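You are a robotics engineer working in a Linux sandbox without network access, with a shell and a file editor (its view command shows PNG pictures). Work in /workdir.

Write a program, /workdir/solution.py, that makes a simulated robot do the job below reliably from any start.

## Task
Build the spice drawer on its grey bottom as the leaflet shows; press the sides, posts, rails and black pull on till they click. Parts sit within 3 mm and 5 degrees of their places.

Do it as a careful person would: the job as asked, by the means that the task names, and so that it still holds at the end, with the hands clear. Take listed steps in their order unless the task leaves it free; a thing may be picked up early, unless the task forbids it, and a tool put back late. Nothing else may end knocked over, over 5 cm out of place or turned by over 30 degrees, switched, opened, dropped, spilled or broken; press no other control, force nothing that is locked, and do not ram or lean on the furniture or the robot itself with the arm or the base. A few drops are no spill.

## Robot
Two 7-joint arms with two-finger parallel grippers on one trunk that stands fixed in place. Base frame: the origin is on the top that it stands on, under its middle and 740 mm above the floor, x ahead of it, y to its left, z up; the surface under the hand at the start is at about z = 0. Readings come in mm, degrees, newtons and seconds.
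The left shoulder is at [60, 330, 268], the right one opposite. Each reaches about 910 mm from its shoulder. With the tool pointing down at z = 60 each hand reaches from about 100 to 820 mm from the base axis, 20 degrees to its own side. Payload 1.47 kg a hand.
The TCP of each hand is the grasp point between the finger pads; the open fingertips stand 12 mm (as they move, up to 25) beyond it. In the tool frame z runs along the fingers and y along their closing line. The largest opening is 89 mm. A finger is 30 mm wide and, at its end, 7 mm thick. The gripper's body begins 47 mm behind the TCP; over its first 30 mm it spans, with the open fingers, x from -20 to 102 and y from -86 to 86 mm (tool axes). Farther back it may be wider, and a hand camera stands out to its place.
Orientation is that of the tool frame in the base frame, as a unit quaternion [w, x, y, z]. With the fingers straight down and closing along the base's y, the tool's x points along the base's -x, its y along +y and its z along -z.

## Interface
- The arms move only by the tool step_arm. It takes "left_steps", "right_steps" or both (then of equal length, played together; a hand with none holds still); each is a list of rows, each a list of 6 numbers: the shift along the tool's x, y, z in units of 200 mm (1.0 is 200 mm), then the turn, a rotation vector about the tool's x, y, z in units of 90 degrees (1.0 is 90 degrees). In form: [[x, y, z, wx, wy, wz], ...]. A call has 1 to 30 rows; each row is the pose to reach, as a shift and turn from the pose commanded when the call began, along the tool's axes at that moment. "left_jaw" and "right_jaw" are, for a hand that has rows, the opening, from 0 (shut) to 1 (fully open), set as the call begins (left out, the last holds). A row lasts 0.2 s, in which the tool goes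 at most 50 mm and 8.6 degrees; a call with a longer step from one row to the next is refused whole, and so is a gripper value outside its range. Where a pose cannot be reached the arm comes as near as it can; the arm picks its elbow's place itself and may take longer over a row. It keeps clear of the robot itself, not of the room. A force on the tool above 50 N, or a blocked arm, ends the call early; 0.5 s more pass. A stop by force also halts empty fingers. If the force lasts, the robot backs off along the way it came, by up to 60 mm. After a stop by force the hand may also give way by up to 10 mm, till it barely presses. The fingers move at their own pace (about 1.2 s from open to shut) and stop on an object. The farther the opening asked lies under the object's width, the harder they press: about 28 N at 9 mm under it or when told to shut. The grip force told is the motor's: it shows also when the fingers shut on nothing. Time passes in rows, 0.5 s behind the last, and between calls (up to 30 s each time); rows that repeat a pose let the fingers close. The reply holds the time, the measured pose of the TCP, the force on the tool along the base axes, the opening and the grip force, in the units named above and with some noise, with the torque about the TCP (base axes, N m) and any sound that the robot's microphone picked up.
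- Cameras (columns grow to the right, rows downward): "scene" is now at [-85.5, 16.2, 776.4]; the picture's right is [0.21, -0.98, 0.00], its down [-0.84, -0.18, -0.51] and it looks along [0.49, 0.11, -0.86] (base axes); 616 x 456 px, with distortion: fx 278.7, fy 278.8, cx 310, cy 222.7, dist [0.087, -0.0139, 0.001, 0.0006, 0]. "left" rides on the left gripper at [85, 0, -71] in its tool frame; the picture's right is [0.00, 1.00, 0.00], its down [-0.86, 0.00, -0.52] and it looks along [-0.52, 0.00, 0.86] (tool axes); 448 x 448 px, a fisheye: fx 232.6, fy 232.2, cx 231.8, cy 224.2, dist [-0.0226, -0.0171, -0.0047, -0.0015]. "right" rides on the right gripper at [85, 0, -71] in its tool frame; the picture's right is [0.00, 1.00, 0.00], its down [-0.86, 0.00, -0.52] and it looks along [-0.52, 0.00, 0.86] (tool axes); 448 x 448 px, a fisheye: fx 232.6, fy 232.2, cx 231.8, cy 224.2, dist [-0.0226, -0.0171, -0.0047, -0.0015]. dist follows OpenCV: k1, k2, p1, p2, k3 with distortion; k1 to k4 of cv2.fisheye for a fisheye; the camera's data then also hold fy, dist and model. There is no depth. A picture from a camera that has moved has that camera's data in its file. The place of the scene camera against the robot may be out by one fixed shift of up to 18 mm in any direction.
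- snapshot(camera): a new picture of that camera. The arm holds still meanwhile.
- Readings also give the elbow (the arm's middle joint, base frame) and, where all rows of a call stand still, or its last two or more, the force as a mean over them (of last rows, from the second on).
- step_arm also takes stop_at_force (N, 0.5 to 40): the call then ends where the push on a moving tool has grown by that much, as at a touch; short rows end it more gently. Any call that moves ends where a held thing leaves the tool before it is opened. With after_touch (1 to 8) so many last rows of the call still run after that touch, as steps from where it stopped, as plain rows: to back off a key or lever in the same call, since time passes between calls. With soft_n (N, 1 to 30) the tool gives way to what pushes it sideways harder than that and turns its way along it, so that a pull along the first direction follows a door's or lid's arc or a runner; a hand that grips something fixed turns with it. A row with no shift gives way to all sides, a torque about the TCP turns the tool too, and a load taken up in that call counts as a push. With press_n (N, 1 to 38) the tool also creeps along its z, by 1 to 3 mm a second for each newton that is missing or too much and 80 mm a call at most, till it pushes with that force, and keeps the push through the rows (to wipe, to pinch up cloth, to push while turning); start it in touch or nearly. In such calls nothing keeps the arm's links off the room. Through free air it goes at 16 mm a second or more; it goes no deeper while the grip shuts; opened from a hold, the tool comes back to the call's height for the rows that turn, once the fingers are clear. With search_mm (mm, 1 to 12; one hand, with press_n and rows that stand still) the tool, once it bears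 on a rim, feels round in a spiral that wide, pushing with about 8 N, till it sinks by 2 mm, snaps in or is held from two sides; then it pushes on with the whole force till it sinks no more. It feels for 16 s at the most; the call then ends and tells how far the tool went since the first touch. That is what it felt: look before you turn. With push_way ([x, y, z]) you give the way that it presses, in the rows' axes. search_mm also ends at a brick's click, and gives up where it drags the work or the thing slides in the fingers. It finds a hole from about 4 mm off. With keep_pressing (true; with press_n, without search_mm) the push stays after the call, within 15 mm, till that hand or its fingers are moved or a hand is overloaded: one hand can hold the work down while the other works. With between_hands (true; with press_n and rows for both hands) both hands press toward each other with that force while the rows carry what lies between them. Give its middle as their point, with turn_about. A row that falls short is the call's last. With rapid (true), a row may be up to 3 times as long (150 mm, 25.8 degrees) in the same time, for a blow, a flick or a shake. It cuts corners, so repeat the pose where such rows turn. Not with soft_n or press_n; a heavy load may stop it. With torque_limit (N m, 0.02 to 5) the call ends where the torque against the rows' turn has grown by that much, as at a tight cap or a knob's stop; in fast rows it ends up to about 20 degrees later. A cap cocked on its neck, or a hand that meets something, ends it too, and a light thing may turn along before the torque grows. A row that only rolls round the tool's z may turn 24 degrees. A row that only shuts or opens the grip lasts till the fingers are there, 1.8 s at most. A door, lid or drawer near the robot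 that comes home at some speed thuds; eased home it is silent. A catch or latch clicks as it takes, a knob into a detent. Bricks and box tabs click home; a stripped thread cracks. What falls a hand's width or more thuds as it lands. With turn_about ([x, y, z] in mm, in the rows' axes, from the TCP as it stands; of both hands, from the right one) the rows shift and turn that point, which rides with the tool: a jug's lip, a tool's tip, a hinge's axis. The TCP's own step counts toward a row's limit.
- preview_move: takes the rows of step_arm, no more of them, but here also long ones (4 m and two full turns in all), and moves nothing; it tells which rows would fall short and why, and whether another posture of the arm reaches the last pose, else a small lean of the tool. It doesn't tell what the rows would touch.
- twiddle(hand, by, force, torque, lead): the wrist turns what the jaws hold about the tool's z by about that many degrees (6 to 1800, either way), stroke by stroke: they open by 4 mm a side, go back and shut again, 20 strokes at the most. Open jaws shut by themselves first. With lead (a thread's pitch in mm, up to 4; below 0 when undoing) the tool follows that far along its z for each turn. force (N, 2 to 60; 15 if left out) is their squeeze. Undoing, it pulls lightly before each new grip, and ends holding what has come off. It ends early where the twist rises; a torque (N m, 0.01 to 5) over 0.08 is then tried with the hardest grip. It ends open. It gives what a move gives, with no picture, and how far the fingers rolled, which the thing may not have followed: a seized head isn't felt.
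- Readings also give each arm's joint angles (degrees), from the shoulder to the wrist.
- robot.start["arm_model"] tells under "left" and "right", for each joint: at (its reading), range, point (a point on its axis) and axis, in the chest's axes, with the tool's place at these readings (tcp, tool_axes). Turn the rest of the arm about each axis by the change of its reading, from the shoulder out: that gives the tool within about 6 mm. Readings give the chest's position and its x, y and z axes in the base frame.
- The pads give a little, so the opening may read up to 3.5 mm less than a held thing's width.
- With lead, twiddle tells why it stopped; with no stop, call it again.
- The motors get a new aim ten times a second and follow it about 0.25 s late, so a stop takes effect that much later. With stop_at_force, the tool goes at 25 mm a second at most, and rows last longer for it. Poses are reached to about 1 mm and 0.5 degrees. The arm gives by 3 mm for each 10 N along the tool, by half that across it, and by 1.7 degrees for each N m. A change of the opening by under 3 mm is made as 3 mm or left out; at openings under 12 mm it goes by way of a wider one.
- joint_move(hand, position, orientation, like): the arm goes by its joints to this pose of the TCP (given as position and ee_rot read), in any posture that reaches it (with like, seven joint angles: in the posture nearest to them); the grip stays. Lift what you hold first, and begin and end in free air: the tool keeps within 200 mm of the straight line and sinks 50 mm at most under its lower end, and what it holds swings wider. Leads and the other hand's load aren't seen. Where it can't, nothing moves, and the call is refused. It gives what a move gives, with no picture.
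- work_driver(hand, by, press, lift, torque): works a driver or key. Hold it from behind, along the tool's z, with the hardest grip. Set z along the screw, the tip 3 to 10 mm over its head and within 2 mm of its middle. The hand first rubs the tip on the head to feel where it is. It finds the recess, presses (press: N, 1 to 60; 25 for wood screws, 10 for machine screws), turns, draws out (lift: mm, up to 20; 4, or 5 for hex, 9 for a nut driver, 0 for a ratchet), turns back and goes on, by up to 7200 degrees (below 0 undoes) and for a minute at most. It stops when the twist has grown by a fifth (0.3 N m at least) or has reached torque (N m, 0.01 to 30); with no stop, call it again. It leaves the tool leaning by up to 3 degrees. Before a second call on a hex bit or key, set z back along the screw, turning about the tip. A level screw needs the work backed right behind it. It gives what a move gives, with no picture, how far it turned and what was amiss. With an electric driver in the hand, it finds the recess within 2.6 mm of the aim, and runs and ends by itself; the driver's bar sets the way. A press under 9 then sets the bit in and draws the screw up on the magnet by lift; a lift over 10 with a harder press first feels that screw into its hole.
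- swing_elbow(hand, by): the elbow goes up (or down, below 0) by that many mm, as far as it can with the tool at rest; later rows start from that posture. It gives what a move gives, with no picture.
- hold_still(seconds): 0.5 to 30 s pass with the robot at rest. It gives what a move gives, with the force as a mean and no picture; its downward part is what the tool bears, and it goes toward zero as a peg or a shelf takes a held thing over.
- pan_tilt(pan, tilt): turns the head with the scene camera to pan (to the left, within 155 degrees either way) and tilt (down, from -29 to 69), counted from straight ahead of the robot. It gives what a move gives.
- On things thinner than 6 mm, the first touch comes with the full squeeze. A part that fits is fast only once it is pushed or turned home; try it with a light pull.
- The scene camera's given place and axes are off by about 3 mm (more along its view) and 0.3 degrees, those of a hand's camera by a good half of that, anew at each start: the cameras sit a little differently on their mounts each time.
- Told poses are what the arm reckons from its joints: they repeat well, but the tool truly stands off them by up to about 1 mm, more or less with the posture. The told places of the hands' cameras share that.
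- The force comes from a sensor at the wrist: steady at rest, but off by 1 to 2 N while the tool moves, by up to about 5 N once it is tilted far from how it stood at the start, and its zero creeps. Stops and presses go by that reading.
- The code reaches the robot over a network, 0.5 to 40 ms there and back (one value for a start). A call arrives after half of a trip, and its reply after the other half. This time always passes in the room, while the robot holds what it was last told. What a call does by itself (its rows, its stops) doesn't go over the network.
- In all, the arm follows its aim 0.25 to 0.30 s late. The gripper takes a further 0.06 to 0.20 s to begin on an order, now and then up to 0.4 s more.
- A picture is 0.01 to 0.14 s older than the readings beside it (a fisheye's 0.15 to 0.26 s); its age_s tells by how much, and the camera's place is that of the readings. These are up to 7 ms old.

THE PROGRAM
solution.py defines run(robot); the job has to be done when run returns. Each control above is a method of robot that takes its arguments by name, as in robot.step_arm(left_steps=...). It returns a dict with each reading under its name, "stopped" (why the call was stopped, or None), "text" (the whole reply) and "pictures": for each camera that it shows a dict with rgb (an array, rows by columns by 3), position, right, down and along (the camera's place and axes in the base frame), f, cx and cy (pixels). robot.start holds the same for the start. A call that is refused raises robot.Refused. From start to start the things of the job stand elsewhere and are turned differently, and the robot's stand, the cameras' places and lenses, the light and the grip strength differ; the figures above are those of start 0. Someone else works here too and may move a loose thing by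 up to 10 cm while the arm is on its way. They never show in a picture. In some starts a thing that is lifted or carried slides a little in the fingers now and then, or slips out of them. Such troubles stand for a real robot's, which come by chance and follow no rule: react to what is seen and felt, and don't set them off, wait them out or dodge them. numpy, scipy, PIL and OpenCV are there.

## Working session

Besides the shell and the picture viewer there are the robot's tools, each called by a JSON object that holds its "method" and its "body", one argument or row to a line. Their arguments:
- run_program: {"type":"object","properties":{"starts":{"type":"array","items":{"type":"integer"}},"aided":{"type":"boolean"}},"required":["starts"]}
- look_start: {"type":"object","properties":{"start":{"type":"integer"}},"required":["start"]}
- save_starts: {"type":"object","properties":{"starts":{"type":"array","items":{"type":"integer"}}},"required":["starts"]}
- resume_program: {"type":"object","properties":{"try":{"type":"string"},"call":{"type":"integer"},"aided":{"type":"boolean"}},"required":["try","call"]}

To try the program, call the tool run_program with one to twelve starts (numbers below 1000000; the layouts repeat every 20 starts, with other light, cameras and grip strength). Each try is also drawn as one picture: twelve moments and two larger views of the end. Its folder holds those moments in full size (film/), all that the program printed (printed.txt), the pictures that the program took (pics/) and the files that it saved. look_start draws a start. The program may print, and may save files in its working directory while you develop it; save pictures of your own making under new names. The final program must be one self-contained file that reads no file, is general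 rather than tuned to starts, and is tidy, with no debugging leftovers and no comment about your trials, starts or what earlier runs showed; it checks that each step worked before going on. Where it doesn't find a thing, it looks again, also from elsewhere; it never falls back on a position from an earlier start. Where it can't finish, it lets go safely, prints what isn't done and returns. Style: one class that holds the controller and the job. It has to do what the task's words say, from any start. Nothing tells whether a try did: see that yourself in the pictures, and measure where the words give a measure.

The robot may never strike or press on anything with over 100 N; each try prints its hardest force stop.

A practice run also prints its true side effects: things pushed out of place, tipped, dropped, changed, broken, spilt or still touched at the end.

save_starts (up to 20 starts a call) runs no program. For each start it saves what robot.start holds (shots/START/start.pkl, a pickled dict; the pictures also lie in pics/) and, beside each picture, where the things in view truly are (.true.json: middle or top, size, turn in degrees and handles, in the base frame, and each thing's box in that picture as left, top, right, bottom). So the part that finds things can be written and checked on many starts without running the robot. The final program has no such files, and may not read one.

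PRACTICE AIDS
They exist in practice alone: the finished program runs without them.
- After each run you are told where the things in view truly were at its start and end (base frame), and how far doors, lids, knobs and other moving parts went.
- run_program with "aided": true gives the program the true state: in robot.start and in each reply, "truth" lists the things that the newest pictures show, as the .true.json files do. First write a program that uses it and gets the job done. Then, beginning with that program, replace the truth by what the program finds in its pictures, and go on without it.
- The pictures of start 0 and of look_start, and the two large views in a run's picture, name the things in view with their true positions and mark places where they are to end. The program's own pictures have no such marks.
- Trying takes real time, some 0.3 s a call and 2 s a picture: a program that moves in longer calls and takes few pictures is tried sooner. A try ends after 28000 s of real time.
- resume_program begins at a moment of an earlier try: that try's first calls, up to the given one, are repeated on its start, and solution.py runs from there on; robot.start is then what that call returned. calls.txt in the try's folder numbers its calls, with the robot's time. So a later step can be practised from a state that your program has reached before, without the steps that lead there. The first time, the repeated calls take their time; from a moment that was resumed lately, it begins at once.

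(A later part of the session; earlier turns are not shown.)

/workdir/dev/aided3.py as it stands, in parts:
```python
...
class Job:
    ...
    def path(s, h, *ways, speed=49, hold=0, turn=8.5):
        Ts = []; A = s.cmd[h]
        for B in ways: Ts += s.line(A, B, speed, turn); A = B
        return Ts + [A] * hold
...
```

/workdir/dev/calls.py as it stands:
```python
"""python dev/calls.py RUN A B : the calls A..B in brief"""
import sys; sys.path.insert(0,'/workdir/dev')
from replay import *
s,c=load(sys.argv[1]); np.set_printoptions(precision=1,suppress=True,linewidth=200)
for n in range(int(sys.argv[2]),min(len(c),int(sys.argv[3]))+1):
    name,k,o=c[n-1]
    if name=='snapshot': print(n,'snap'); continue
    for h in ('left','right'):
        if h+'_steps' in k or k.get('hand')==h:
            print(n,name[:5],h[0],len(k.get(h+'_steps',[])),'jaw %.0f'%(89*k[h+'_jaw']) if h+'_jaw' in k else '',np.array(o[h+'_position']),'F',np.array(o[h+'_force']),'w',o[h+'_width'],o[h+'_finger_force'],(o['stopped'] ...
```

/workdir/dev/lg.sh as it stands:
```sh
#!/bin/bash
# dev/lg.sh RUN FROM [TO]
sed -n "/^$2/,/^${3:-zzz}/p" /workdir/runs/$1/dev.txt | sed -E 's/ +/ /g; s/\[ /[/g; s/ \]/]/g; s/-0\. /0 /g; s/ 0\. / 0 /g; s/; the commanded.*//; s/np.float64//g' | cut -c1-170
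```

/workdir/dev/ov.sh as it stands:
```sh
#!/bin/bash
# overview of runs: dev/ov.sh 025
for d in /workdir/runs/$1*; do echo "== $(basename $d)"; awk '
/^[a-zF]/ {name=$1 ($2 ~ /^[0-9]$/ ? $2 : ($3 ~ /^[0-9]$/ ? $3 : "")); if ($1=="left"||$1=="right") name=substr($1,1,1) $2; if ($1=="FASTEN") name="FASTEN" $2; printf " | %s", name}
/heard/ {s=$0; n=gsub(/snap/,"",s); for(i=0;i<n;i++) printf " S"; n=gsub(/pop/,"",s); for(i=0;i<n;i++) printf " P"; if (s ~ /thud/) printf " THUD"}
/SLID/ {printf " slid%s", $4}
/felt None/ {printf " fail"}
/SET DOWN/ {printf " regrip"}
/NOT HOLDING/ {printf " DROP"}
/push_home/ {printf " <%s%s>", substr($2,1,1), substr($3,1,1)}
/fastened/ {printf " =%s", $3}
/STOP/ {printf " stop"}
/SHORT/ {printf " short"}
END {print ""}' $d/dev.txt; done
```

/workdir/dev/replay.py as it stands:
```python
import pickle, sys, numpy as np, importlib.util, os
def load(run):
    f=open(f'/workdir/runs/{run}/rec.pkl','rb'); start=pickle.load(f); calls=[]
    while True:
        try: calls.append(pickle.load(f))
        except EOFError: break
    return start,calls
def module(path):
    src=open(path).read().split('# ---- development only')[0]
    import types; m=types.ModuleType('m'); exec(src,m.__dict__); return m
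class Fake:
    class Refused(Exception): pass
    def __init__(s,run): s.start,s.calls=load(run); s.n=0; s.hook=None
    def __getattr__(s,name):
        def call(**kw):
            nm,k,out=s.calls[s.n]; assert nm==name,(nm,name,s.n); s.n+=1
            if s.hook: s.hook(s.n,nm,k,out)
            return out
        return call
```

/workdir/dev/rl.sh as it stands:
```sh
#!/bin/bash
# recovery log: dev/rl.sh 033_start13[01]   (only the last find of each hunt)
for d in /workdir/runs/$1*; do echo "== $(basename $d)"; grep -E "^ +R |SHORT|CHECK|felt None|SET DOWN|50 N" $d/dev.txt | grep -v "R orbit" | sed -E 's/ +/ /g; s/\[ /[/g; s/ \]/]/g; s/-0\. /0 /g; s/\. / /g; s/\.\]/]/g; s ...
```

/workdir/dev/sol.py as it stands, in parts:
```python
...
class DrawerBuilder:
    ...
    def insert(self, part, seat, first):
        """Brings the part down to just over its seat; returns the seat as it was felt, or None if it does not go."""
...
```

```bash
cd /workdir; dev/ov.sh 035_start160; dev/rl.sh 035_start160; dev/lg.sh 035_start160 "oak divider 1" | head -90
```

```text
== 035_start160
 | plan | lside THUD DROP DROP regrip stop | FASTEN0 =0 S | rside S | FASTEN2 =2 | back P S | front P S | oak1 stop fail regrip slid7.5 stop | FASTEN2 =2 stop fail regrip | FASTEN2 =2 stop fail regrip stop | FASTEN2 =2 stop fail regrip slid6.7 | FASTEN2 =2 stop fail regrip slid18.3 | FASTEN2 =2 stop fail regrip slid6.8 | FASTEN2 =2
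== 035_start160
 DROPPED left side #30 [7 -7 -115 19 -2 -4]
 retrieve left side #30
 found [-14 217 23 -13 -1 4] 0.57 e[0.2 1.3 4.4] tilt 13 (3) | grasp #51 c1.5 w 14 open 36 depth 17 lean 0 tilt 13 | snatch True 14.0 short -0.2 | hang True #63 14.0 | in hand [2.3 -0.9 -4.9 -0.1 -1.4 -0.1] 0.49 | take_over True #80 14.0  | SET DOWN #82 | retrieved False 154 s | felt None | SET DOWN #259 | felt None | SET DOWN #387 | felt None | SET DOWN #430 | felt None | SET DOWN #483 | felt None | SET DOWN #527 | felt None | SET DOWN #568
oak divider 1 327.6 #225
 straightened [-29. -29. -2. 136. -1. 74. -31.]
 fit locate [1.61 3.95 0.1 0 0. -0.05] 0.86 52
 TRUE oak divider [-0.5 0.3 -31.4] tilt 4
 fit see_drawer [0. -0.95 -0.3 -0.01 0.01 -0.35] 0.82 157
 fit see_drawer [0.01 0.59 -0.05 0 0. -0.03] 0.88 70
 #244 insert err [0.01 -0.3 -0.56 0.23 0 -0.16] [0 0.1 -0.1]
 #245 g56 aim -0.9 0.0 0.0 6.0 -1.1 | is -1.2 0.9 0.3 5.7 -1.1 | F -0.1 0.0 -0.0 -0.2 0.1
 #246 g56 aim -0.9 0.0 0.0 6.0 -3.3 | is -1.0 0.1 -0.1 5.7 -3.9 | F -0.6 0.2 0.3 0.1 0.3
 #247 g56 aim -1.1 0.0 0.0 6.0 -5.5 | is -1.0 -0.4 -1.1 5.5 -5.5 | F -0.2 0.0 -0.4 -0.1 0.3
 #248 g56 aim 0.1 -0.0 -0.1 -1.1 -5.5 | is -0.1 -0.1 -1.2 0.3 -5.2 | F 0.4 0.3 0.1 1.3 -0.2
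 #249 g56 aim 0.6 0.8 -0.1 -1.1 -5.5 | is 0.4 0.6 -1.0 -0.7 -5.2 | F -0.3 -0.6 -1.3 2.1 0.2
 #250 g56 aim 1.0 1.6 -0.7 -1.1 -5.5 | is 0.9 1.1 -0.9 -0.4 -5.7 | F -0.7 -0.6 -0.9 0.8 -0.0
 #251 g56 aim 0.8 1.4 -1.0 -2.2 -5.5 | is 1.4 0.5 -1.0 -1.2 -5.6 | F 0.2 -0.8 -0.3 1.7 0.5
 #252 g56 aim 1.3 0.4 -1.1 -1.1 -5.5 | is 1.1 0.5 -1.0 -0.1 -6.0 | F 0.2 -0.5 -0.5 1.2 -0.0
 #253 g56 aim 1.8 -0.6 -1.2 -1.1 -5.5 | is 1.1 -0.6 -1.6 -0.9 -5.6 | F -0.2 0.1 0.3 -0.2 0.1
 #254 g56 aim 1.8 -0.6 -1.2 -2.2 -5.5 | is 1.3 -0.8 -1.9 -2.5 -4.5 | F -0.1 -0.2 -0.1 -0.1 0.1
 #255 g56 aim 1.7 -0.6 -1.2 -3.3 -5.5 | is 1.4 -0.6 -1.7 -3.4 -5.4 | F 0.0 -0.0 -0.1 -0.1 -0.0
 #256 g56 aim 1.7 -0.6 -1.2 -4.4 -5.5 | is 1.5 -0.6 -1.7 -4.3 -4.9 | F -0.2 -0.0 0.1 -0.1 -0.0
 #257 g56 aim 1.7 -0.6 -1.2 -5.5 -5.5 | is 1.5 -0.6 -1.7 -4.3 -4.9 | F -0.3 0.1 0.1 -0.2 0.1
 STOP stopped in row 10 (left hand): the force on the tool changed by as much as was asked
 felt None grip [0.42 0 -9.08 0 -0.73 0.]
 SET DOWN #259
 #269 insert err [0.36 0.26 2.68 0.11 -0.07 0.24] [-3.8 -0.2 9.2]
 #270 insert err [0.56 0.38 0.06 0.11 -0.18 0.24] [-0.2 0.4 -0.4]
 SLID by touch 7.5 #270
 #272 press [0.6 0.7 -1.4] [0.2 -0.2 0.4]
 #273 press [0.6 0.6 -1.7] [-1.7 -0.3 8.6]
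 #274 press [0 1.1 -1.7] [1.8 -0.5 4.4]
 #275 press [0 1.1 -1.8] [-4.2 -0.2 14.1]
 #278 press [0.1 1. -1.3] [0.2 -0.4 0.2]
 #279 press [0.5 1.6 -2.] [0.3 0.1 2.5]
 #280 press [0.5 1.4 -2.1] [-1.1 0.7 9.6]
 #283 press [0.5 1.3 -0.9] [0.2 -0.4 0.3]
 #284 press [1. 1.3 -1.9] [-1.3 -0.2 7.]
 #285 press [0.7 1.2 -1.9] [1.9 -1.6 6.4]
 #286 press [0.7 1.1 -1.9] [-1.5 0.8 11.9]
 #289 press [-0.4 1.6 -1.] [0.1 -0.3 0.5]
 #290 press [0.6 1.8 -1.9] [-0.8 -0.2 3.1]
 #291 press [0.5 1.6 -2.] [-2.1 0.9 13.]
 #294 press [0.2 1.3 -1.3] [0.2 -0.2 0.1]
 #295 press [0.9 1.3 -2.2] [-0.8 -0.4 3.3]
 #296 press [0.9 1.2 -2.3] [0.1 -2.1 9.7]
 #299 press [0 1.5 -1.2] [-0.1 -0.1 0.1]
 #300 press [1. 1.6 -2.3] [-1.4 -0.1 4.7]
 #301 press [1. 1.5 -2.3] [-1.5 0.5 8.5]
 #302 press [1. 1.6 -2.4] [-0.1 -1.2 10.6]
 #305 press [0.5 1.7 -1.4] [0. -0.3 0.3]
 #306 press [0.6 1.7 -2.4] [0.4 0.1 2.]
 #307 press [0.5 1.6 -2.4] [-0.6 0.8 9.5]
 #310 press [0.1 0.8 -0.9] [-0.3 -0.3 0.3]
 #311 press [0.2 2. -2.4] [-0.3 -0.3 3.]
 #312 press [0 1.7 -2.5] [-1.8 0.9 12.4]
 #315 press [0.5 1.3 -1.4] [0.2 -0.2 0.4]
 #316 press [0.4 1.1 -2.4] [-1. -0.1 4.3]
 #317 press [0.4 1.2 -2.5] [0.3 -1.2 10.]
 #320 press [-0.1 1.3 -1.5] [-0.1 -0.2 0.2]
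 #321 press [0.7 1.1 -2.5] [0.5 0.1 3.4]
 #322 press [0.6 1.2 -2.6] [1.1 -1.2 10.5]
 #325 press [-0.9 1.1 -1.5] [0.4 -0.4 0.3]
 #326 press [0 1.4 -2.8] [-0.2 -0.3 2.3]
 #327 press [-0.1 1.3 -2.8] [-0.2 0.9 9.6]
 #330 press [-0.7 1.4 -1.8] [0.2 -0.1 0.2]
 #331 press [-0.3 1.5 -2.7] [-0.6 -0.4 3.2]
 #332 press [-0.3 1.4 -2.7] [-1.6 0.4 10.9]
 #335 press [-0.6 1.4 -1.6] [0.2 -0.2 0.2]
 #336 press [-0.1 1.4 -2.8] [-1.4 -0.5 5.]
 #337 press [0 1.3 -2.8] [-0.7 0.4 9.5]
 #340 press [-0.5 1.6 -2.] [0. -0.4 0.4]
 #341 press [0. 1.3 -2.7] [0.8 -0.5 2.3]
 #342 press [0. 1.2 -2.8] [-0.4 0.8 10.]
 #345 press [-0.4 1. -2.] [0.3 -0.4 0.2]
 #346 press [-0.1 1.2 -2.8] [-1.3 -0.6 5.8]
 #347 press [-0.1 1.2 -2.8] [1.2 -2. 6.9]
 #348 press [-0.1 1.1 -2.8] [-1.9 0.5 12.8]
 #351 press [-0.6 1.4 -2.4] [0.6 -0.1 0.3]
 #352 press [-0.3 1.3 -3.] [0.5 0.4 3.]
 #353 press [-0.3 1.2 -3.] [-1.3 0.6 12.1]
 #356 press [-0.6 1.7 -2.] [0. -0.3 0.4]
 #357 press [0.1 1.5 -3.] [0.2 -0.4 2.2]
 #358 press [0 1.4 -3.1] [-0.6 0.4 9.4]
 STOP stopped in row 2 (left hand): the force on the tool changed by as much as was asked
FASTEN 2 463.2 #362
 fastened True 2
 fit locate [0.21 -1.39 -0.07 0 0. 0.41] 0.70 52
 TRUE oak divider [1.7 0.2 -10.9] tilt 0
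 fit see_drawer [0.41 -0.25 -0.04 0 0.02 -0.1] 0.79 159
 fit see_drawer [0.04 0.38 -0.02 0 0. -0.] 0.75 76
 #379 insert err [0.1 0.41 -0.11 -0.11 -0.23 -0.09] [0.1 0.1 0.4]
 #380 g56 aim 0.9 0.0 0.0 -1.1 6.0 | is 1.9 0.4 0.0 -0.9 5.5 | F 0.1 0.1 0.1 -0.1 -0.2
```

```bash
cd /workdir; grep -h "TRUE oak" runs/034*/dev.txt | head -12; dev/lg.sh 035_start160 "oak divider 1" | grep -E "TRUE|locate|felt|SLID"; python dev/calls.py 035_start160 257 258; grep -n snapshot runs/035_start160/calls.txt | sed -n 30,50p | cut -c1-60
```

```text
   TRUE oak drawer front [  0.5  -9.1 -50.9] tilt 0
   TRUE oak divider [  0.9   0.4 -22.8] tilt 0
   TRUE oak divider [  0.1   0.  -22.6] tilt 0
   TRUE oak divider [  0.1  -0.1 -22.1] tilt 0
   TRUE oak drawer front [ -1.   -8.6 -51.5] tilt 0
   TRUE oak divider [ -1.7   0.  -22.5] tilt 0
   TRUE oak divider [ -2.2  -0.5 -22.4] tilt 0
   TRUE oak divider [ -1.4   0.1 -27.1] tilt 0
   TRUE oak drawer front [  3.6  35.5 -92.7] tilt 1
   TRUE oak drawer front [  0.9  -8.6 -51.8] tilt 0
   TRUE oak divider [ -0.6   0.  -22. ] tilt 0
   TRUE oak divider [ -0.7   0.3 -22.8] tilt 0
 fit locate [1.61 3.95 0.1 0 0. -0.05] 0.86 52
 TRUE oak divider [-0.5 0.3 -31.4] tilt 4
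 felt None grip [0.42 0 -9.08 0 -0.73 0.]
 SLID by touch 7.5 #270
 fit locate [0.21 -1.39 -0.07 0 0. 0.41] 0.70 52
 TRUE oak divider [1.7 0.2 -10.9] tilt 0
 felt None grip [-0.54 0 -8.13 0 0 0.]
 fit locate [1.88 -0.51 -0.01 0 0. 0.56] 0.66 52
 TRUE oak divider [-2. 0.4 -16.1] tilt 4
 felt None grip [-0.62 0 -8.52 0 0 0.]
 fit locate [0.31 -0.39 -0.14 0 0. -0.2] 0.66 52
 TRUE oak divider [-2.2 0.3 -15.8] tilt 4
 felt None grip [0.33 0 -8.53 0 -0.65 0.]
 SLID by touch 6.7 #493
 fit locate [-5.06 -0.32 0.01 0 0. -0.23] 0.70 52
 TRUE oak divider [4.4 -0.2 -15.7] tilt 3
 felt None grip [0.72 0 -8.09 0 0 0.]
 SLID by touch 18.3 #532
 fit locate [1.23 2.39 -0.05 0 0. -0.32] 0.55 52
 fit locate [-0.92 -2.31 0.05 0 0. 0.31] 0.62 52
 TRUE oak divider [9.1 0.2 -16.7] tilt 2
 felt None grip [0.13 0 -8.45 0 0 0.]
 SLID by touch 6.8 #578
257 step_ l 1  [374.5  61.7 118. ] F [-0.2 -0.1 -0.3] w 6.0 27.5  
258 step_ l 10  [374.1  61.5  75.1] F [ 0.2 -0.2  0.4] w 6.0 27.6 stopped in row 10 (left hand): the force on the tool changed 
196:196 298.8 s snapshot
202:202 307.6 s snapshot
225:225 327.7 s snapshot
229:229 334.6 s snapshot
235:235 342.8 s snapshot
364:364 465.2 s snapshot
370:370 473.2 s snapshot
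407:407 508.5 s snapshot
413:413 516.5 s snapshot
451:451 552.6 s snapshot
457:457 560.6 s snapshot
504:504 603.4 s snapshot
510:510 611.4 s snapshot
543:543 645.0 s snapshot
545:545 647.1 s snapshot
551:551 655.4 s snapshot
```

View /workdir/runs/035_start160/film.png

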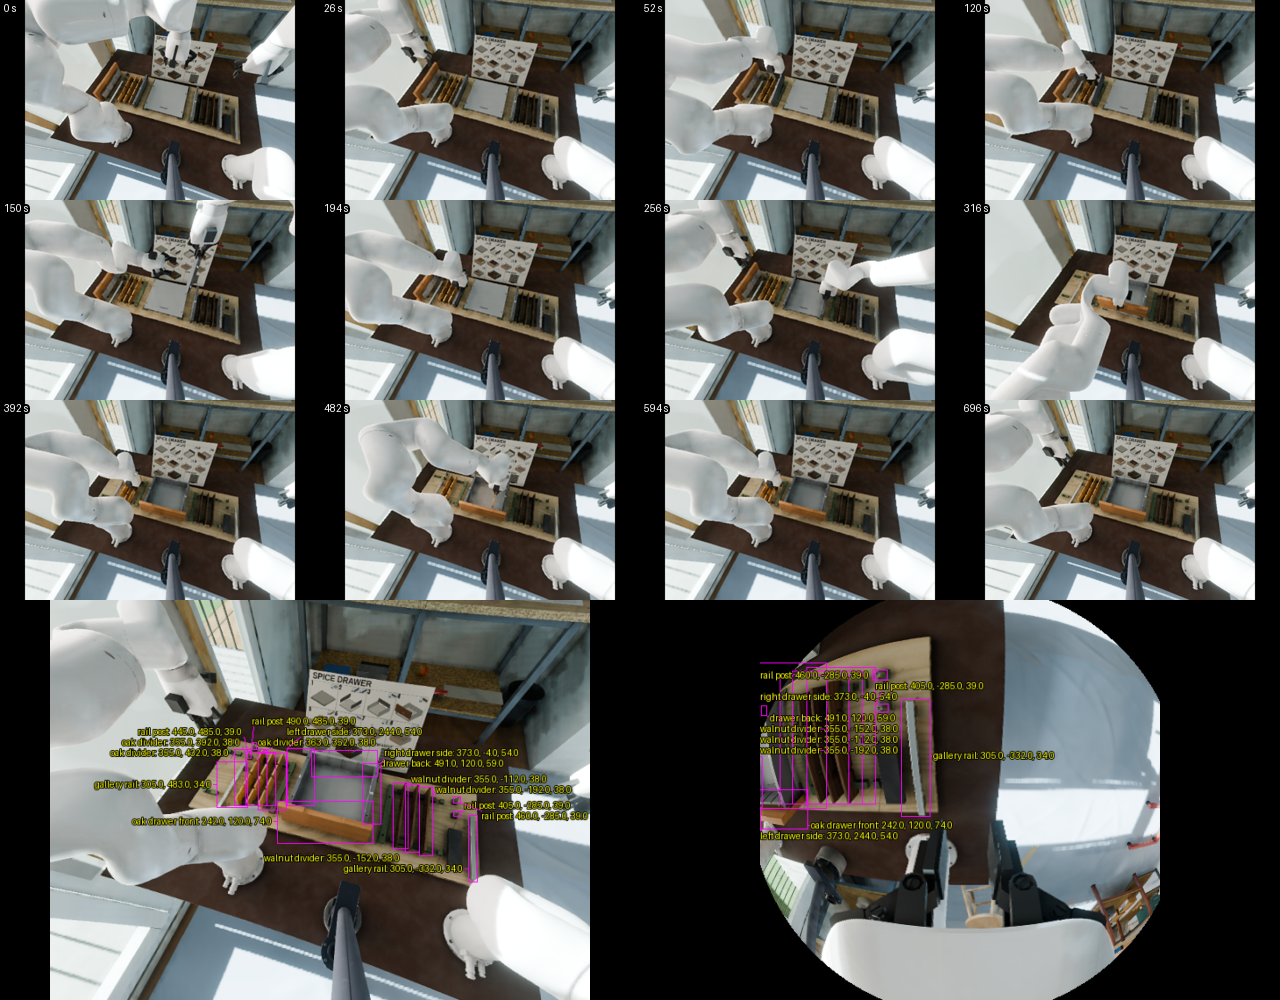

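```bash
cd /workdir; dev/rl.sh 035_start168; dev/lg.sh 035_start168 "walnut divider 1" | grep -E "TRUE|locate|felt|SLID"; dev/rl.sh 035_start172; tail -8 runs/035_start172/dev.txt | cut -c1-200; cat runs/035_start172/printed.txt; N=$(wc -l < runs/035_start172/calls.txt); python dev/calls.py 035_start172 $((N-14)) $N | cut -c1-170
```

```text
== 035_start168
 DROPPED back #91 [4 -4 -73 -6 1 -1]
 retrieve back #91
 found [-6 -352 20 4 2 -2] 0.51 e[1.2 0.2 1.4] tilt 5 (3) | grasp #112 c0.8 w 12 open 31 depth 21 lean 0 tilt 5 | snatch True 12.1 short -0.2 | hang True #124 12.1 | in hand [-0.7 -0.5 -1.8 -2.1 1.2 -0.3] 0.50 | take_over True #141 12.1  | SET DOWN #143 | retrieved False 156 s
 DROPPED oak divider 2 #281 [2 4 -86 -5 3 4]
 retrieve oak divider 2 #281
 found [-15 244 -1 90 0 -4] 0.62 e[-0.1 -0.7 0.5] tilt 90 (3) | grasp #302 c1.3 w 45 open 65 depth 15 lean 0 tilt 0 | snatch True 44.9 short -0.3 | hang True #314 5.9 | in hand [-0.1 -0.8 1.6 -3.7 -0.4 -0.2] 0.46 | take_over True #331 5.9  | SET DOWN #333 | retrieved False 152 s
 DROPPED walnut divider 1 #449 [4 3 -61 -8 -2 -5]
 retrieve walnut divider 1 #449
 found [-15 -220 -1 -90 0 3] 0.61 e[0.5 -0.4 -0.2] tilt 90 (3) | grasp #470 c6.2 w 45 open 61 depth 5 lean 0 tilt 0 | snatch False 60.8 short 0.1
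 found [-15 -208 -1 -90 0 -0] 0.62 e[0.9 -0.3 -0.1] tilt 90 (3) | grasp #498 c8.7 w 45 open 67 depth 6 lean 0 tilt 0 | snatch True 44.9 short -0.4 | hang False #505 19.9
 found [-13 -226 -1 90 0 1] 0.62 e[0.6 0.8 -0.4] tilt 90 (3) | drag #526 [-6 11 0] c7.0 tilt 0
 found [-14 -221 -1 89 0 -0] 0.59 e[0.7 1.1 -0.3] tilt 90 (3) | grasp #552 c11.2 w 45 open 55 depth 6 lean 0 tilt 1 | snatch True 44.9 short 1.1 | hang True #564 5.9 | in hand [-1 -1.1 0.4 -2.2 -0.2 -0.1] 0.53 | take_over True #581 5.9  | SET DOWN #583 | retrieved False 389 s | felt None | felt None | SET DOWN #648 | felt None | felt None | SET DOWN #714 | felt None | felt None | SET DOWN #781 | felt None | felt None | SET DOWN #849 | felt None | felt None | SET DOWN #919
 fit locate [-0.02 -0.15 -0.08 0 0. -0.13] 0.87 50
 SLID by touch 12.5 #591
 fit locate [-2.82 0 0.11 0 0. -0.04] 0.84 50
 TRUE walnut divider [8.3 -0.3 -22.] tilt 0
 felt None grip [29.08 0 -8.23 0 0.01 -0.]
 TRUE walnut divider [8.3 -0.7 -23.1] tilt 0
 felt None grip [29.06 0 -8.2 0 -0.05 0.]
 fit locate [0.46 0.45 0.08 0 0. 0.02] 0.87 50
 TRUE walnut divider [8. -0.7 -22.6] tilt 0
 felt None grip [28.51 0 -7.99 0 -0.03 0.]
 TRUE walnut divider [7.9 -0.8 -22.2] tilt 0
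 felt None grip [28.53 0 -8.05 0 0.1 -0.]
 fit locate [0.4 -0.01 0.06 0 0. -0.01] 0.87 50
 TRUE walnut divider [8.3 -0.9 -25.2] tilt 2
 felt None grip [29.76 0 -8.84 0 0.75 -0.]
 TRUE walnut divider [7.7 -0.6 -26.1] tilt 1
 felt None grip [29.71 0 -8.71 0 0.49 -0.]
 SLID by touch 4.6 #792
 fit locate [-0.23 0.38 0.01 0 0. -0.01] 0.83 50
 TRUE walnut divider [8.4 -0.5 -22.4] tilt 0
 felt None grip [28.74 0 -8.28 0 0.02 -0.]
 TRUE walnut divider [8.8 -0.1 -22.5] tilt 0
 felt None grip [28.82 0 -8.48 0 0.4 -0.]
 fit locate [2.07 0.38 -0.03 0 0. 0.07] 0.86 50
 TRUE walnut divider [5.6 -0.2 -30.3] tilt 6
 felt None grip [28.89 0 -8.92 0 1.54 -0.]
 TRUE walnut divider [4.9 0.1 -30.8] tilt 5
 felt None grip [28.9 0 -8.94 0 1.59 -0.]
 SLID by touch 14.7 #926
== 035_start172
 DROPPED left side #30 [-6 -1 -63 1 3 -4]
 retrieve left side #30
 found [-19 215 21 -46 0 0] 0.62 e[-0.3 4.8 4] tilt 46 (3) | grasp #51 c9.9 w 56 open 77 depth 8 lean 3 tilt 21 | snatch True 56.8 short 0.1 | hang True #63 13.6 | in hand [3.5 0.6 -0.5 2.6 0.2 -0.4] 0.58 | take_over True #80 14.0  | SET DOWN #82 | retrieved False 158 s
 DROPPED right side #141 [4 1 -40 3 1 -1]
 retrieve right side #141
 found [-11 -215 21 49 1 0] 0.56 e[0.5 -3.4 2.5] tilt 49 (3) | grasp #162 c9.3 w 56 open 77 depth 10 lean 0 tilt 33 | snatch True 57.3 short 1.3 | hang True #174 14.0 | in hand [-1.6 0.2 0.2 -0.1 -0.1 0.7] 0.57 | take_over True #191 14.0  | SET DOWN #193 | retrieved False 158 s
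 DROPPED front #285 [-25 190 -113 9 3 -38]
 retrieve front #285
 found [-70 251 80 1 1 40] 0.49 e[-5.9 8 -1.2] tilt 0 (3) | grasp #306 c0.6 w 18 open 39 depth 22 lean 0 tilt 1 | snatch True 18.1 short -0.1 | SET DOWN #312 | retrieved False 122 s | felt None | SET DOWN #383
 DROPPED walnut divider 3 #632 [7 -10 -116 -7 0 -4]
 retrieve walnut divider 3 #632
 found [1 -307 -2 -93 0 -7] 0.54 e[-0.1 -0.1 -0.6] tilt 90 (3) | grasp #653 c1.1 w 45 open 66 depth 16 lean 0 tilt 3 | snatch True 44.8 short -0.8 | hang True #665 6.0 | in hand [0.9 1.6 0.1 0.8 -0.1 0.1] 0.60 | take_over True #682 6.0  | SET DOWN #684 | retrieved False 148 s
 DROPPED post 3 #827 [-82 75 -117 0 0 0]
 retrieve post 3 #827
 found [16 268 -10 -138 -2 -105] 0.43 e[-0.6 1.3 1.1] tilt 90 (6) | grasp #868 c7.0 w 10 open 27 depth 10 lean 0 tilt 4 | snatch True 9.7 short 0.2 | hang True #880 9.9 | SET DOWN #882 | retrieved False 163 s
 SHORT ['right hand out of reach, approached as far as the arm can: row 12 (row 12: the arm would meet the other arm; sh | SET DOWN #1085
 SHORT ['right hand out of reach, approached as far as the arm can: row 1 (row 1: the arm would meet the other arm; shor
   SET DOWN #1085
      SHORT ['right hand out of reach, approached as far as the arm can: row 1 (row 1: the arm would meet the other arm; short by 30.0 mm and 0.0 degrees)']
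     #1097 insert err [0.18 0.1  0.31 0.11 0.11 0.07] [ 0.5 -0.2 -0.5]
     #1099 press [-0.3 -0.  -0.6] [ 0.7 -0.5  2. ]
     #1100 press [-1.2 -0.9 -4.8] [-0.1 -0.1  0.2]
     #1101 press [-0.3 -0.4 -7.1] [-0.1  0.3  0.9]
     #1102 press [-0.6 -0.5 -9.5] [0.1 0.2 0.3]
      STOP stopped in row 3 (right hand): the force on the tool changed by as much as was asked; the commanded pose now lies on the row's line, as far along as the tool got
Stopped: it found no way there; nothing moved.
Not done: pull
1092 step_ r 1  [ 239.6 -178.2   71.6] F [ 0.1 -0.4 -0.2] w 37.7 28.4  
1093 step_ r 1  [ 239.8 -178.2   68.5] F [ 0.1 -0.3 -0.3] w 37.7 27.5  
1094 step_ r 1  [ 239.7 -178.3   66.1] F [ 0.2 -0.3 -0.1] w 37.7 27.9  
1095 step_ r 1  [ 239.5 -178.3   63.8] F [ 0.  -0.1 -0.3] w 37.7 27.8  
1096 step_ r 1  [ 239.7 -178.2   61.4] F [ 0.1 -0.2  0. ] w 37.7 28.1  
1097 step_ r 1  [ 239.5 -178.6   58.9] F [ 0.3 -0.2 -0.7] w 37.7 28.0  
1098 step_ r 2  [ 239.7 -181.8   57.3] F [ 0.4  0.2 -0.2] w 37.7 28.1  
1099 step_ r 2  [ 239.  -182.2   55. ] F [ 1.  -0.7  1.3] w 37.7 27.9  
1100 step_ r 2  [ 238.1 -183.1   50.8] F [ 0.2 -0.3 -0.5] w 37.7 27.6  
1101 step_ r 2  [ 239.  -182.6   48.5] F [0.2 0.1 0.2] w 37.7 28.0  
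1102 step_ r 2  [ 238.7 -182.7   46.1] F [ 0.4  0.  -0.4] w 37.7 27.5  
1103 step_ r 3  [ 239.1 -182.5   43.3] F [ 0.  -0.1  0. ] w 37.7 28.3 stopped in row 3 (right hand): the force on the tool changed 
1104 step_ r 1 jaw 52 [ 239.  -182.5   43.3] F [-0.3  0.1  0.6] w 51.7 0.3  
1105 step_ r 1  [ 238.5 -182.2   83.6] F [0.2 0.2 0.2] w 51.7 0.1  
1106 step_ l 9  [338.8 601.4 279.2] F [ 0.3 -0.8  0.9] w 26.5 0.0  
1106 step_ r 9  [ 338.8 -417.9  281.7] F [ 0.  -0.2  0.2] w 51.7 0.1  
```

```bash
cd /workdir; python dev/calls.py 035_start172 1070 1088 | cut -c1-170; python - <<'E'
import sys; sys.path.insert(0,'dev')
from replay import *
s,c=load('035_start172')
for i in (1060,1075,1082,1083,1084,1085):
    o=c[i-1][2]
    if 'left_elbow' in o: print(i,o['left_position'],o['left_elbow'],np.round(o['left_joint angles']),o['right_position'],o['right_elbow'],np.round(o['right_joint angles']))
print(c[1084][2]['text'][:600])
s,c=load('034_start153')
E
dev/rl.sh 035_start55; dev/ov.sh 035_start55; cat runs/035_start55/printed.txt
```

```text
1070 step_ r 2  [321.4  95.7 152.3] F [-0.3  0.2  0.6] w 0.0 20.3  
1071 step_ r 2  [321.5  95.7 151.4] F [-0.1  0.1  2.9] w 0.0 22.1  
1072 step_ r 3  [321.4  95.6 151.3] F [-1.3 -0.5  9.8] w 0.0 21.6  
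1073 step_ r 3  [321.3  95.5 151.1] F [-1.9 -0.6 14.9] w 0.0 22.1  
1074 step_ r 3  [320.8  95.4 150. ] F [-1.8 -2.  20.2] w 0.0 22.1  snap
1075 step_ r 3  [321.   95.6 150.3] F [0.6 0.2 4.4] w 0.0 21.8  
1076 step_ r 3  [321.2  95.9 162.3] F [-0.5  0.2  0.3] w 0.0 20.5  
1077 step_ r 12  [ 338.4 -420.1  278.9] F [ 0.2 -0.5  0.5] w 0.0 20.7  
1078 joint r 0  [ 340.6 -420.   279.6] F [-0.3  0.2  0.4] w 0.0 20.4  
1079 step_ r 11 jaw 54 [ 238.3 -183.2  113.3] F [-0.1  0.1  0.7] w 53.6 0.1  
1080 snap
1081 step_ r 1  [ 238.8 -182.5   70.8] F [-0.4 -0.2  0. ] w 53.6 0.0  
1082 step_ r 6  [ 239.4 -182.1   43.6] F [ 0.  -0.2  0.6] w 53.6 0.1  
1083 step_ r 1 jaw 0 [ 239.3 -182.3   43.6] F [ 0.1 -0.6  0.6] w 37.7 27.5  
1084 step_ r 2  [ 238.8 -182.5   59.7] F [ 0.  -0.3 -0.4] w 37.7 28.2  
1085 step_ r 16  [167.5 161.8 179.8] F [-0.4 -0.5 -0.3] w 37.7 28.5  
1086 step_ r 16  [167.2 161.5 183.5] F [-0.1 -0.2 -0.3] w 37.7 27.7  
1087 joint r 0  [ 239.  -182.8  254.3] F [-0.2  0.   0. ] w 37.7 27.9  
1088 step_ r 6  [ 239.1 -182.8  105.7] F [ 0.  -0.4 -0.1] w 37.7 28.5  
1060 [338.6, 601.6, 279.4] [29.0, 309.0, 563.2] [-40. -17.  -4. 126.  -1.  71. -44.] [322.0, 95.8, 132.1] [200.1, -270.0, 523.9] [  7.  24.  54. 114. -15.  56.  67.]
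1075 [338.6, 601.6, 279.4] [29.0, 309.0, 563.2] [-40. -17.  -4. 126.  -1.  71. -44.] [321.0, 95.6, 150.3] [190.0, -272.2, 529.0] [  7.  21.  54. 113. -12.  59.  66.]
1082 [338.8, 601.4, 279.3] [29.0, 309.0, 563.2] [-40. -17.  -4. 126.  -1.  71. -43.] [239.4, -182.1, 43.6] [-47.1, -314.8, 545.0] [ 10. -28.  40. 174.  34.  33.  17.]
1083 [338.9, 601.4, 279.3] [29.0, 309.0, 563.2] [-40. -17.  -4. 126.  -1.  71. -43.] [239.3, -182.3, 43.6] [-47.1, -314.8, 545.0] [ 10. -28.  40. 174.  34.  33.  17.]
1084 [338.9, 601.4, 279.2] [29.0, 309.0, 563.2] [-40. -17.  -4. 126.  -1.  71. -43.] [238.8, -182.5, 59.7] [-73.0, -323.1, 534.0] [ 11. -34.  38. 174.  34.  39.  18.]
1085 [338.8, 601.5, 279.2] [29.0, 309.0, 563.2] [-40. -17.  -4. 126.  -1.  71. -43.] [167.5, 161.8, 179.8] [-86.0, -177.9, 479.0] [-32. -43.  94. 111.  46.  72. 118.]
time_s: 1588.4
left_position: [338.8, 601.5, 279.2]
left_ee_rot: [0.001, 1.0, 0.0, 0.003]
left_force: [0.3, -0.8, 0.7]
left_torque: [0.08, 0.07, -0.01]
left_width: 26.5
left_finger_force: 0.1
left_joint angles: [-40.0, -17.3, -3.9, 126.1, -0.9, 71.0, -43.4]
left_elbow: [29.0, 309.0, 563.2]
right_position: [167.5, 161.8, 179.8]
right_ee_rot: [-0.002, 0.805, -0.593, -0.003]
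right_force: [-0.4, -0.5, -0.3]
right_torque: [0.07, -0.08, 0.02]
right_width: 37.7
right_finger_force: 28.5
right_joint angles: [-31.8, -43.4, 93.5, 111.3, 46.4, 72.2, 118.2]
right_elbow: [-86.0, -177.9, 479.0]
right hand ou
== 035_start55
 DROPPED left side #30 [-2 -6 -99 -10 1 -4]
 retrieve left side #30
 found [-14 151 6 87 0 5] 0.61 e[0.6 -4.4 0.8] tilt 86 (3) | grasp #51 c1.4 w 56 open 76 depth 15 lean 0 tilt 3 | snatch True 56.1 short 0.3 | hang True #63 14.1 | in hand [-1.6 -2.8 0.9 -1 0.1 -0.4] 0.54 | take_over True #80 14.1  | SET DOWN #82 | retrieved False 169 s
 DROPPED front #219 [4 9 -75 -8 2 -1]
 retrieve front #219
 found [-26 383 37 54 -3 1] 0.60 e[-1.4 6 5.7] tilt 55 (3) | grasp #240 c8.7 w 18 open 39 depth 21 lean 0 tilt 25 | snatch True 18.0 short 0.4 | SET DOWN #246 | retrieved False 114 s | felt None | SET DOWN #290
 DROPPED walnut divider 3 #568 [-3 -6 -58 -1 -3 -1]
 retrieve walnut divider 3 #568
 found [-23 -305 18 0 0 1] 0.59 e[1.1 0.5 -1.1] tilt 0 (3) | grasp #589 c0.8 w 6 open 24 depth 21 lean 0 tilt 0 | snatch True 6.0 short 0.1 | hang True #601 6.0 | in hand [2.2 1.8 0.4 -9.8 -0.2 0] 0.53 | take_over False #616 76.8  | in hand [63.1 -9.4 1.3 -177 -1.6 9.5] 0.20 | take_over False #625 88.8 
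 SHORT ["left hand out of reach, approached as far as the arm can: row 12 (row 12: the arm would meet the robot's body; 
 found [87 -117 58 -93 0 64] 0.61 e[1 0.1 -0.6] tilt 90 (8) | grasp #697 c7.7 w 45 open 65 depth 5 lean 0 tilt 3 | snatch True 44.7 short 0.1 | hang True #709 6.0 | in hand [-1.4 1 -0.4 5.1 -0.3 -0.2] 0.46 | take_over True #726 6.0 reversed | SET DOWN #728 | retrieved False 504 s | felt None | SET DOWN #867 | felt None | SET DOWN #989 | felt None | SET DOWN #1120
 retrieve post 1 #1343
 found [-115 -94 54 178 -10 -89] 0.52 e[-31.9 30 -22.6] tilt 3 (3) | grasp #1364 c25.4 w 10 open 17 depth 7 lean 0 tilt 29 | snatch False 16.8 short 6.7
 found [-116 -96 54 -159 15 93] 0.53 e[-32.3 29.5 -23] tilt 2 (3) | grasp #1388 c35.3 w 10 open 20 depth 5 lean 0 tilt 41 | snatch True 9.9 short 1.9 | hang False #1395 0.0
 found [47 -222 7 142 5 71] 0.41 e[110.9 -60.3 -8.2] tilt 91 (9) | grasp #1456 c2.8 w 10 open 31 depth 17 lean 0 tilt 8 | snatch False 30.9 short 15.4
 found [46 -221 6 -112 -4 -109] 0.41 e[111.1 -60.1 -9.4] tilt 91 (12) | grasp #1542 c4.7 w 10 open 31 depth 20 lean 2 tilt 15 | snatch False 30.9 short 25.3
 found [47 -220 4 -131 -1 -107] 0.43 e[111.1 -59.4 -10.5] tilt 91 (7) | grasp #1596 c6.5 w 10 open 30 depth 12 lean 0 tilt 2 | snatch False 30.0 short 14.9
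 found [47 -221 6 112 4 72] 0.42 e[111.4 -60.2 -9.2] tilt 91 (9) | grasp #1660 c10.0 w 10 open 22 depth 21 lean 5 tilt 16 | snatch False 21.9 short 13.9
 found [38 -212 4 33 1 -105] 0.41 e[-48.8 193.7 -3.7] tilt 0 (9) | grasp #1726 c8.0 w 10 open 30 depth 22 lean 0 tilt 5 | snatch False 30.0 short 25.2
 found [39 -214 5 -41 1 75] 0.41 e[-48.1 191.9 -2.7] tilt 0 (9) | grasp #1790 c9.5 w 10 open 25 depth 13 lean 0 tilt 2 | snatch False 24.9 short 15.2
== 035_start55
 | plan | lside DROP DROP regrip stop | FASTEN0 =0 S | rside S | FASTEN2 =2 | back P S | front DROP DROP regrip slid8.5 stop | FASTEN2 =2 P stop fail S regrip slid4.6 | FASTEN2 =2 P S | oak1 | oak2 slid15.7 | oak3 | walnut1 P S P P | walnut2 | walnut3 DROP DROP THUD stop short regrip stop | FASTEN0 <ls> S P <rs> <ls> <rs> <ls> <rs> <ls> <rs> <ls> <rs> =0 slid7.5 stop fail regrip | FASTEN0 <ls> <rs> <ls> <rs> <ls> <rs> <ls> <rs> <ls> <rs> =0 slid8.6 stop fail regrip | FASTEN0 <ls> <rs> <ls> <rs> <ls> <rs> <ls> <rs> <ls> <rs> =0 slid7.9 stop fail regrip | FASTEN0 <ls> <rs> <ls> <rs> <ls> <rs> <ls> <rs> <ls> <rs> =0 | post1 slid9.9 <p1> <p1> stop stop stop stop stop stop stop stop
Stopped: the post 1 cannot be picked up.
Not done: post 1, post 2, post 3, post 4, left rail, right rail, pull
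```

```bash
cd /workdir; python - <<'E'
import sys,glob; sys.path.insert(0,'dev')
from replay import *
for run in sorted(glob.glob('runs/0[23]*_start*')):
    st=int(run.split('start')[1])
    if st%20!=12 or not os.path.exists(run+'/rec.pkl'): continue
    s,c=load(run[5:])
    for i,(n,k,o) in enumerate(c):
        if n=='step_arm' and abs(o['right_width']-37.7)<.5 and o['right_position'][1]>100:
            print(run,i+1,o['right_position'],np.round(o['right_joint angles']),o['right_elbow'],o['left_position'],np.round(o['left_joint angles']), np.round(c[i-1][2]['right_joint angles'])); break
s,c=load('035_start172'); print([l for l in c[1084][2]['text'].split('\n') if 'reach' in l],[l for l in c[1085][2]['text'].split('\n') if 'reach' in l])
E
python dev/calls.py 035_start55 610 632 | cut -c1-200
```

```text
runs/035_start172 1085 [167.5, 161.8, 179.8] [-32. -43.  94. 111.  46.  72. 118.] [-86.0, -177.9, 479.0] [338.8, 601.5, 279.2] [-40. -17.  -4. 126.  -1.  71. -43.] [ 11. -34.  38. 174.  34.  39.  18.]
['right hand out of reach, approached as far as the arm can: row 12 (row 12: the arm would meet the other arm; short by 15.0 mm and 3.0 degrees)'] ['right hand out of reach, approached as far as the arm can: row 1 (row 1: the arm would meet the other arm; short by 30.0 mm and 0.0 degrees)']
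610 snap
611 step_ l 7  [380.5   0.6 416.5] F [ 0.  -0.6  0.5] w 0.0 18.0 stopped in row 6 (left hand): the held thing left the tool;  thud
612 step_ l 6  [377.7  15.5 450.9] F [ 0.1 -0.7  0.5] w 0.0 18.3  
613 step_ r 2 jaw 30 [379.7 -44.8 299.8] F [ 1.5 -2.8  2.3] w 30.0 0.1  
614 step_ r 9  [379.5   0.1 300.3] F [ 1.6 -3.2  2.1] w 30.0 0.0  
615 step_ r 1 jaw 0 [379.5   0.  300.3] F [ 1.5 -3.1  2. ] w 0.0 21.6  
616 step_ r 3 jaw 89 [ 379.7 -110.5  319.7] F [ 1.5 -2.8  2.2] w 76.8 0.0  
617 step_ l 7  [380.6  -0.2 416.5] F [0.4 0.  0.4] w 0.0 18.7  
618 step_ l 8  [380.2  -0.3 416.2] F [ 0.2 -0.3  0.5] w 0.0 18.5  
619 snap
620 step_ l 6  [380.3  -0.4 416. ] F [ 0.1 -0.4  0.6] w 0.0 18.8  
621 snap
622 step_ l 6  [380.3  -0.4 416. ] F [-0.1 -0.6  0.8] w 0.0 18.0  
623 snap
624 step_ l 6  [380.3  -0.3 416.5] F [ 0.1 -0.7  0.9] w 0.0 18.1  
625 snap
626 step_ r 1  [ 379.2 -110.4  319.9] F [ 1.3 -2.8  2.3] w 88.8 0.0  
627 step_ l 22  [359.3 284.  346.4] F [-0.1 -0.4  0.5] w 0.0 18.5  
628 step_ r 19 jaw 0 [ 378.7 -110.5  200.7] F [0.6 0.3 1.2] w 0.0 20.4  
629 step_ r 7  [ 378.6 -110.9  200.2] F [0.3 0.3 1. ] w 0.0 19.8  
630 snap
631 step_ r 6  [ 378.8 -110.5  200.2] F [ 0.4 -0.1  0.7] w 0.0 21.0  
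632 snap
```

View /workdir/runs/035_start55/film.png

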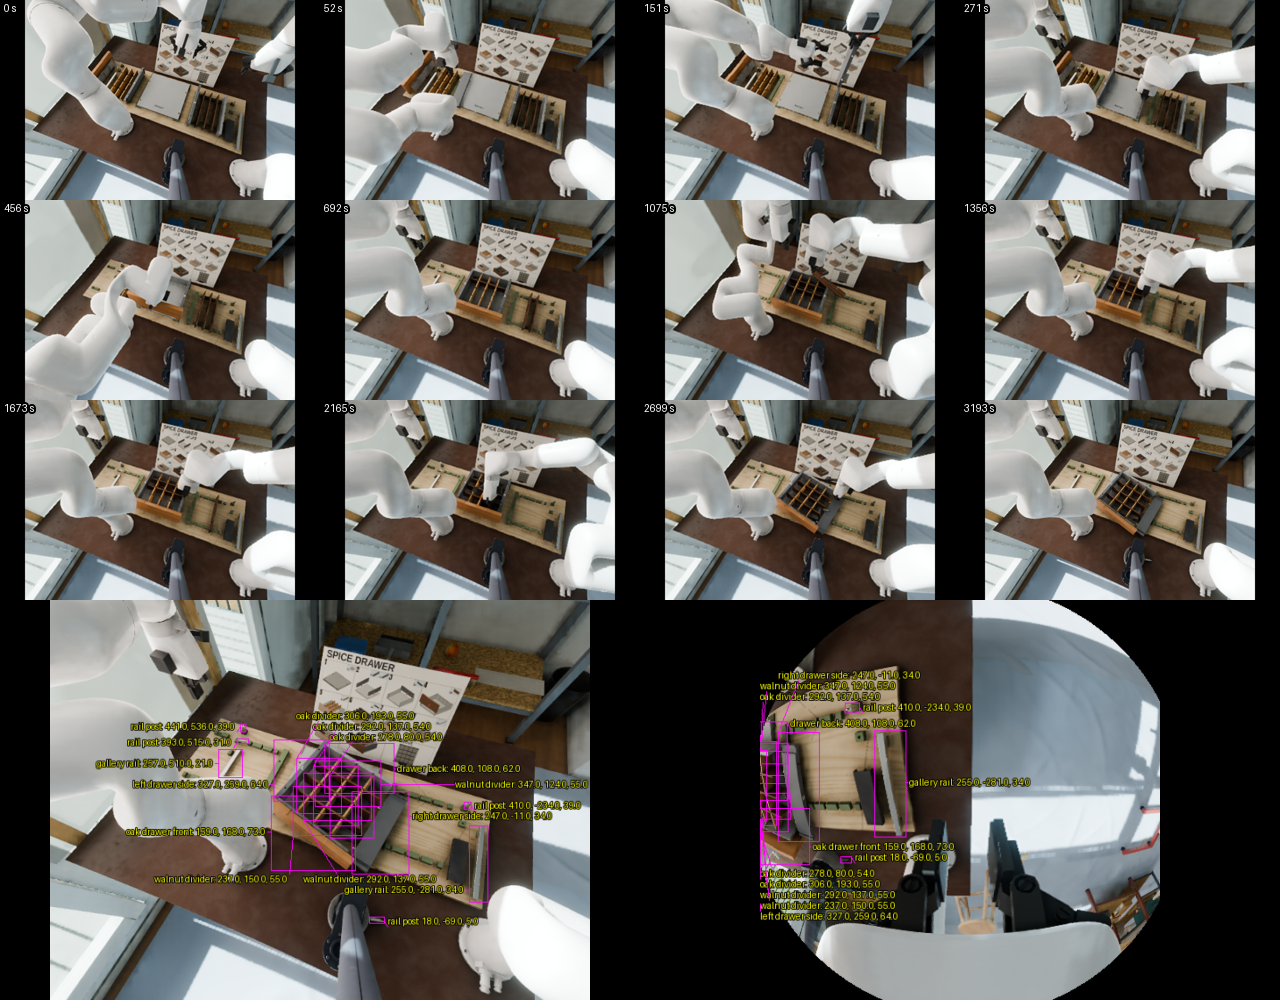

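```bash
cd /workdir; for d in runs/0*_start*; do s=${d##*start}; if grep -q "drawer is built" $d/printed.txt 2>/dev/null; then echo "$((s%20)) $(basename $d) $(grep -c SHORT $d/dev.txt)"; fi; done | sort -n | awk '{a[$1]=a[$1] " " substr($2,1,3) ":" substr($2,10) ($3>0? "!" : "")} END {for (k in a) print k, a[k]}' | sort -n; ls -d runs/*start12 runs/*start32 runs/*start52 runs/*start112 runs/*start132; cat dev/kin.py | head -60
```

```text
0  027:60 034:140
1  025:41 027:61
2  025:42 027:62 034:142
3  034:23 034:43
4  034:144
5  025:45
6  025:46
7  025:47
8  034:48
9  025:49
10  025:50
11  025:51 034:151
13  027:53 034:153
14  027:54
16  027:56
17  034:37 034:57
18  034:58
19  027:59 035:179
runs/010_start12
runs/011_start12
runs/018_start32
runs/025_start52
runs/031_start112
runs/032_start112
runs/033_start132
import pickle, numpy as np
from scipy.spatial.transform import Rotation as Rot
from scipy.optimize import least_squares
S=pickle.load(open('/workdir/shots/0/start.pkl','rb'))
def fk(h,q,S=S):
    m=S['arm_model'][h]; R=np.eye(3); t=np.array(S['chest position'],float); pts=[]
    for p,a,d in zip(m['point'],m['axis'],np.radians(np.array(q)-m['at'])):
        p=np.array(p); pts.append(R@p+t); r=Rot.from_rotvec(np.array(a)/np.linalg.norm(a)*d).as_matrix()
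        t=t+R@(p-r@p); R=R@r
    return R@np.array(m['tcp'])+t, R@np.array(m['tool_axes']).T, pts
def ik(h,p,R,q0,w=np.array([0,0,1,0,1,0,0])*.02):
    lim=np.array(S['arm_model'][h]['range']).T+np.array([[3],[-3]])
    def f(q):
        a,B,_=fk(h,q); return np.r_[a-p,Rot.from_matrix(B@R.T).as_rotvec()*300,(q-q0)*(w+.001)]
    s=least_squares(f,np.clip(q0,lim[0]+1,lim[1]-1),bounds=lim)
    return s.x,np.linalg.norm(s.fun[:6])
def tool(yaw): return Rot.from_euler('z',yaw,degrees=True).as_matrix()@np.diag([-1.,1,-1])
if __name__=='__main__':
    for kx,ky in [(355,120),(355,20),(305,20),(305,70),(305,220)]:
        print('layout',kx,ky)
        for n,h,x,y,z,yaw in [('front','left',0,438,120,180),('rail','left',-50,363,50,180),('oak','left',0,272,63,180),('side','left',0,190,83,180),('front+','left',-122,0,124,270),('rail','right',-50,-452,50,180),('pull','right',-70,-404,48,180),('waln','right',0,-312,63,180),('pull+','right',-129,0,135,90),('back+','right',136,0,87,90)]:
            p=np.array([kx+x,ky+y,z]); sg=1 if h=='left' else -1
            az=np.degrees(np.arctan2(330-sg*p[1],p[0]-60))
            best=None
            for j3 in (0,-30,30):
                q,e=ik(h,p,tool(yaw),np.array([az-j3,-20,j3,140,0,50,az+(90 if yaw!=180 else 0)]))
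                if best is None or e<best[1]-.5: best=(q,e)
            print('  ',n,h,p,best[0].round(),round(best[1],1),fk(h,best[0])[2][3].round())
```

```bash
cd /workdir; for r in 010_start12 011_start12 018_start32 025_start52; do echo $r; tail -2 runs/$r/printed.txt | cut -c1-150; ls runs/$r | tr '\n' ' '; grep -c SHORT runs/$r/dev.txt; done; dev/ov.sh 025_start52; dev/ov.sh 018_start32; for d in runs/*; do s=${d##*start}; [ $((s%20)) = 15 ] && echo $d $(tail -1 $d/printed.txt| cut -c1-80); done
python - <<'E'
import sys,glob; sys.path.insert(0,'dev')
from replay import *
for run in ['010_start12','011_start12','018_start32','025_start52']:
    try: s,c=load(run)
    except Exception as e: print(run,e); continue
    k=0
    for i,(n,kw,o) in enumerate(c):
        if n=='step_arm' and abs(o['right_width']-37.7)<.8 and o['right_finger_force']>10:
            k+=1
            if k<5: print(run,i+1,o['right_position'],np.round(o['right_joint angles']),o['right_elbow'])
E
```

```text
010_start12
                                                      ~^^^^^^^^^^
KeyError: 'time_s'
calls.txt film.png printed.txt solution.py 011_start12
   spiral 3 [0.8 0.1 4.1] z 150.3 [ 0.  -4.1  6.9] [0.33, 0.07, 0.18] 37.6 
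FAILED
calls.txt film.png log.json printed.txt solution.py 018_start32
Stopped: the walnut divider 3 does not go in.
Not done: walnut divider 3, post 1, post 2, post 3, post 4, left rail, right rail, pull
calls.txt dev.txt film.png printed.txt rec.pkl solution.py 0
025_start52
Stopped: the post 3 does not sit right.
Not done: post 3, post 4, left rail, right rail, pull
calls.txt dev.txt film.png printed.txt rec.pkl solution.py 0
== 025_start52
 | lside S | rside S | FASTEN2 =2 | back | front P S P | oak1 | oak2 | oak3 | walnut1 | walnut2 | walnut3 | post1 P S S | post2 S | post3 S P S
== 018_start32
 | lside S | rside S | back P S P S P <rs> S | front | oak1 | oak2 | oak3 | walnut1 P <rs> S | walnut2 | walnut3 regrip stop regrip stop regrip stop regrip stop regrip stop regrip stop
runs/027_start55 Not done: oak divider 2, oak divider 3, walnut divider 1, walnut divider 2, waln
runs/033_start135
runs/034_start55 Not done: front, oak divider 1, oak divider 2, oak divider 3, walnut divider 1,
runs/035_start55 Not done: post 1, post 2, post 3, post 4, left rail, right rail, pull
010_start12 [Errno 2] No such file or directory: '/workdir/runs/010_start12/rec.pkl'
011_start12 [Errno 2] No such file or directory: '/workdir/runs/011_start12/rec.pkl'grep: runs/010_start12/dev.txt: No such file or directory
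grep: runs/011_start12/dev.txt: No such file or directory
```

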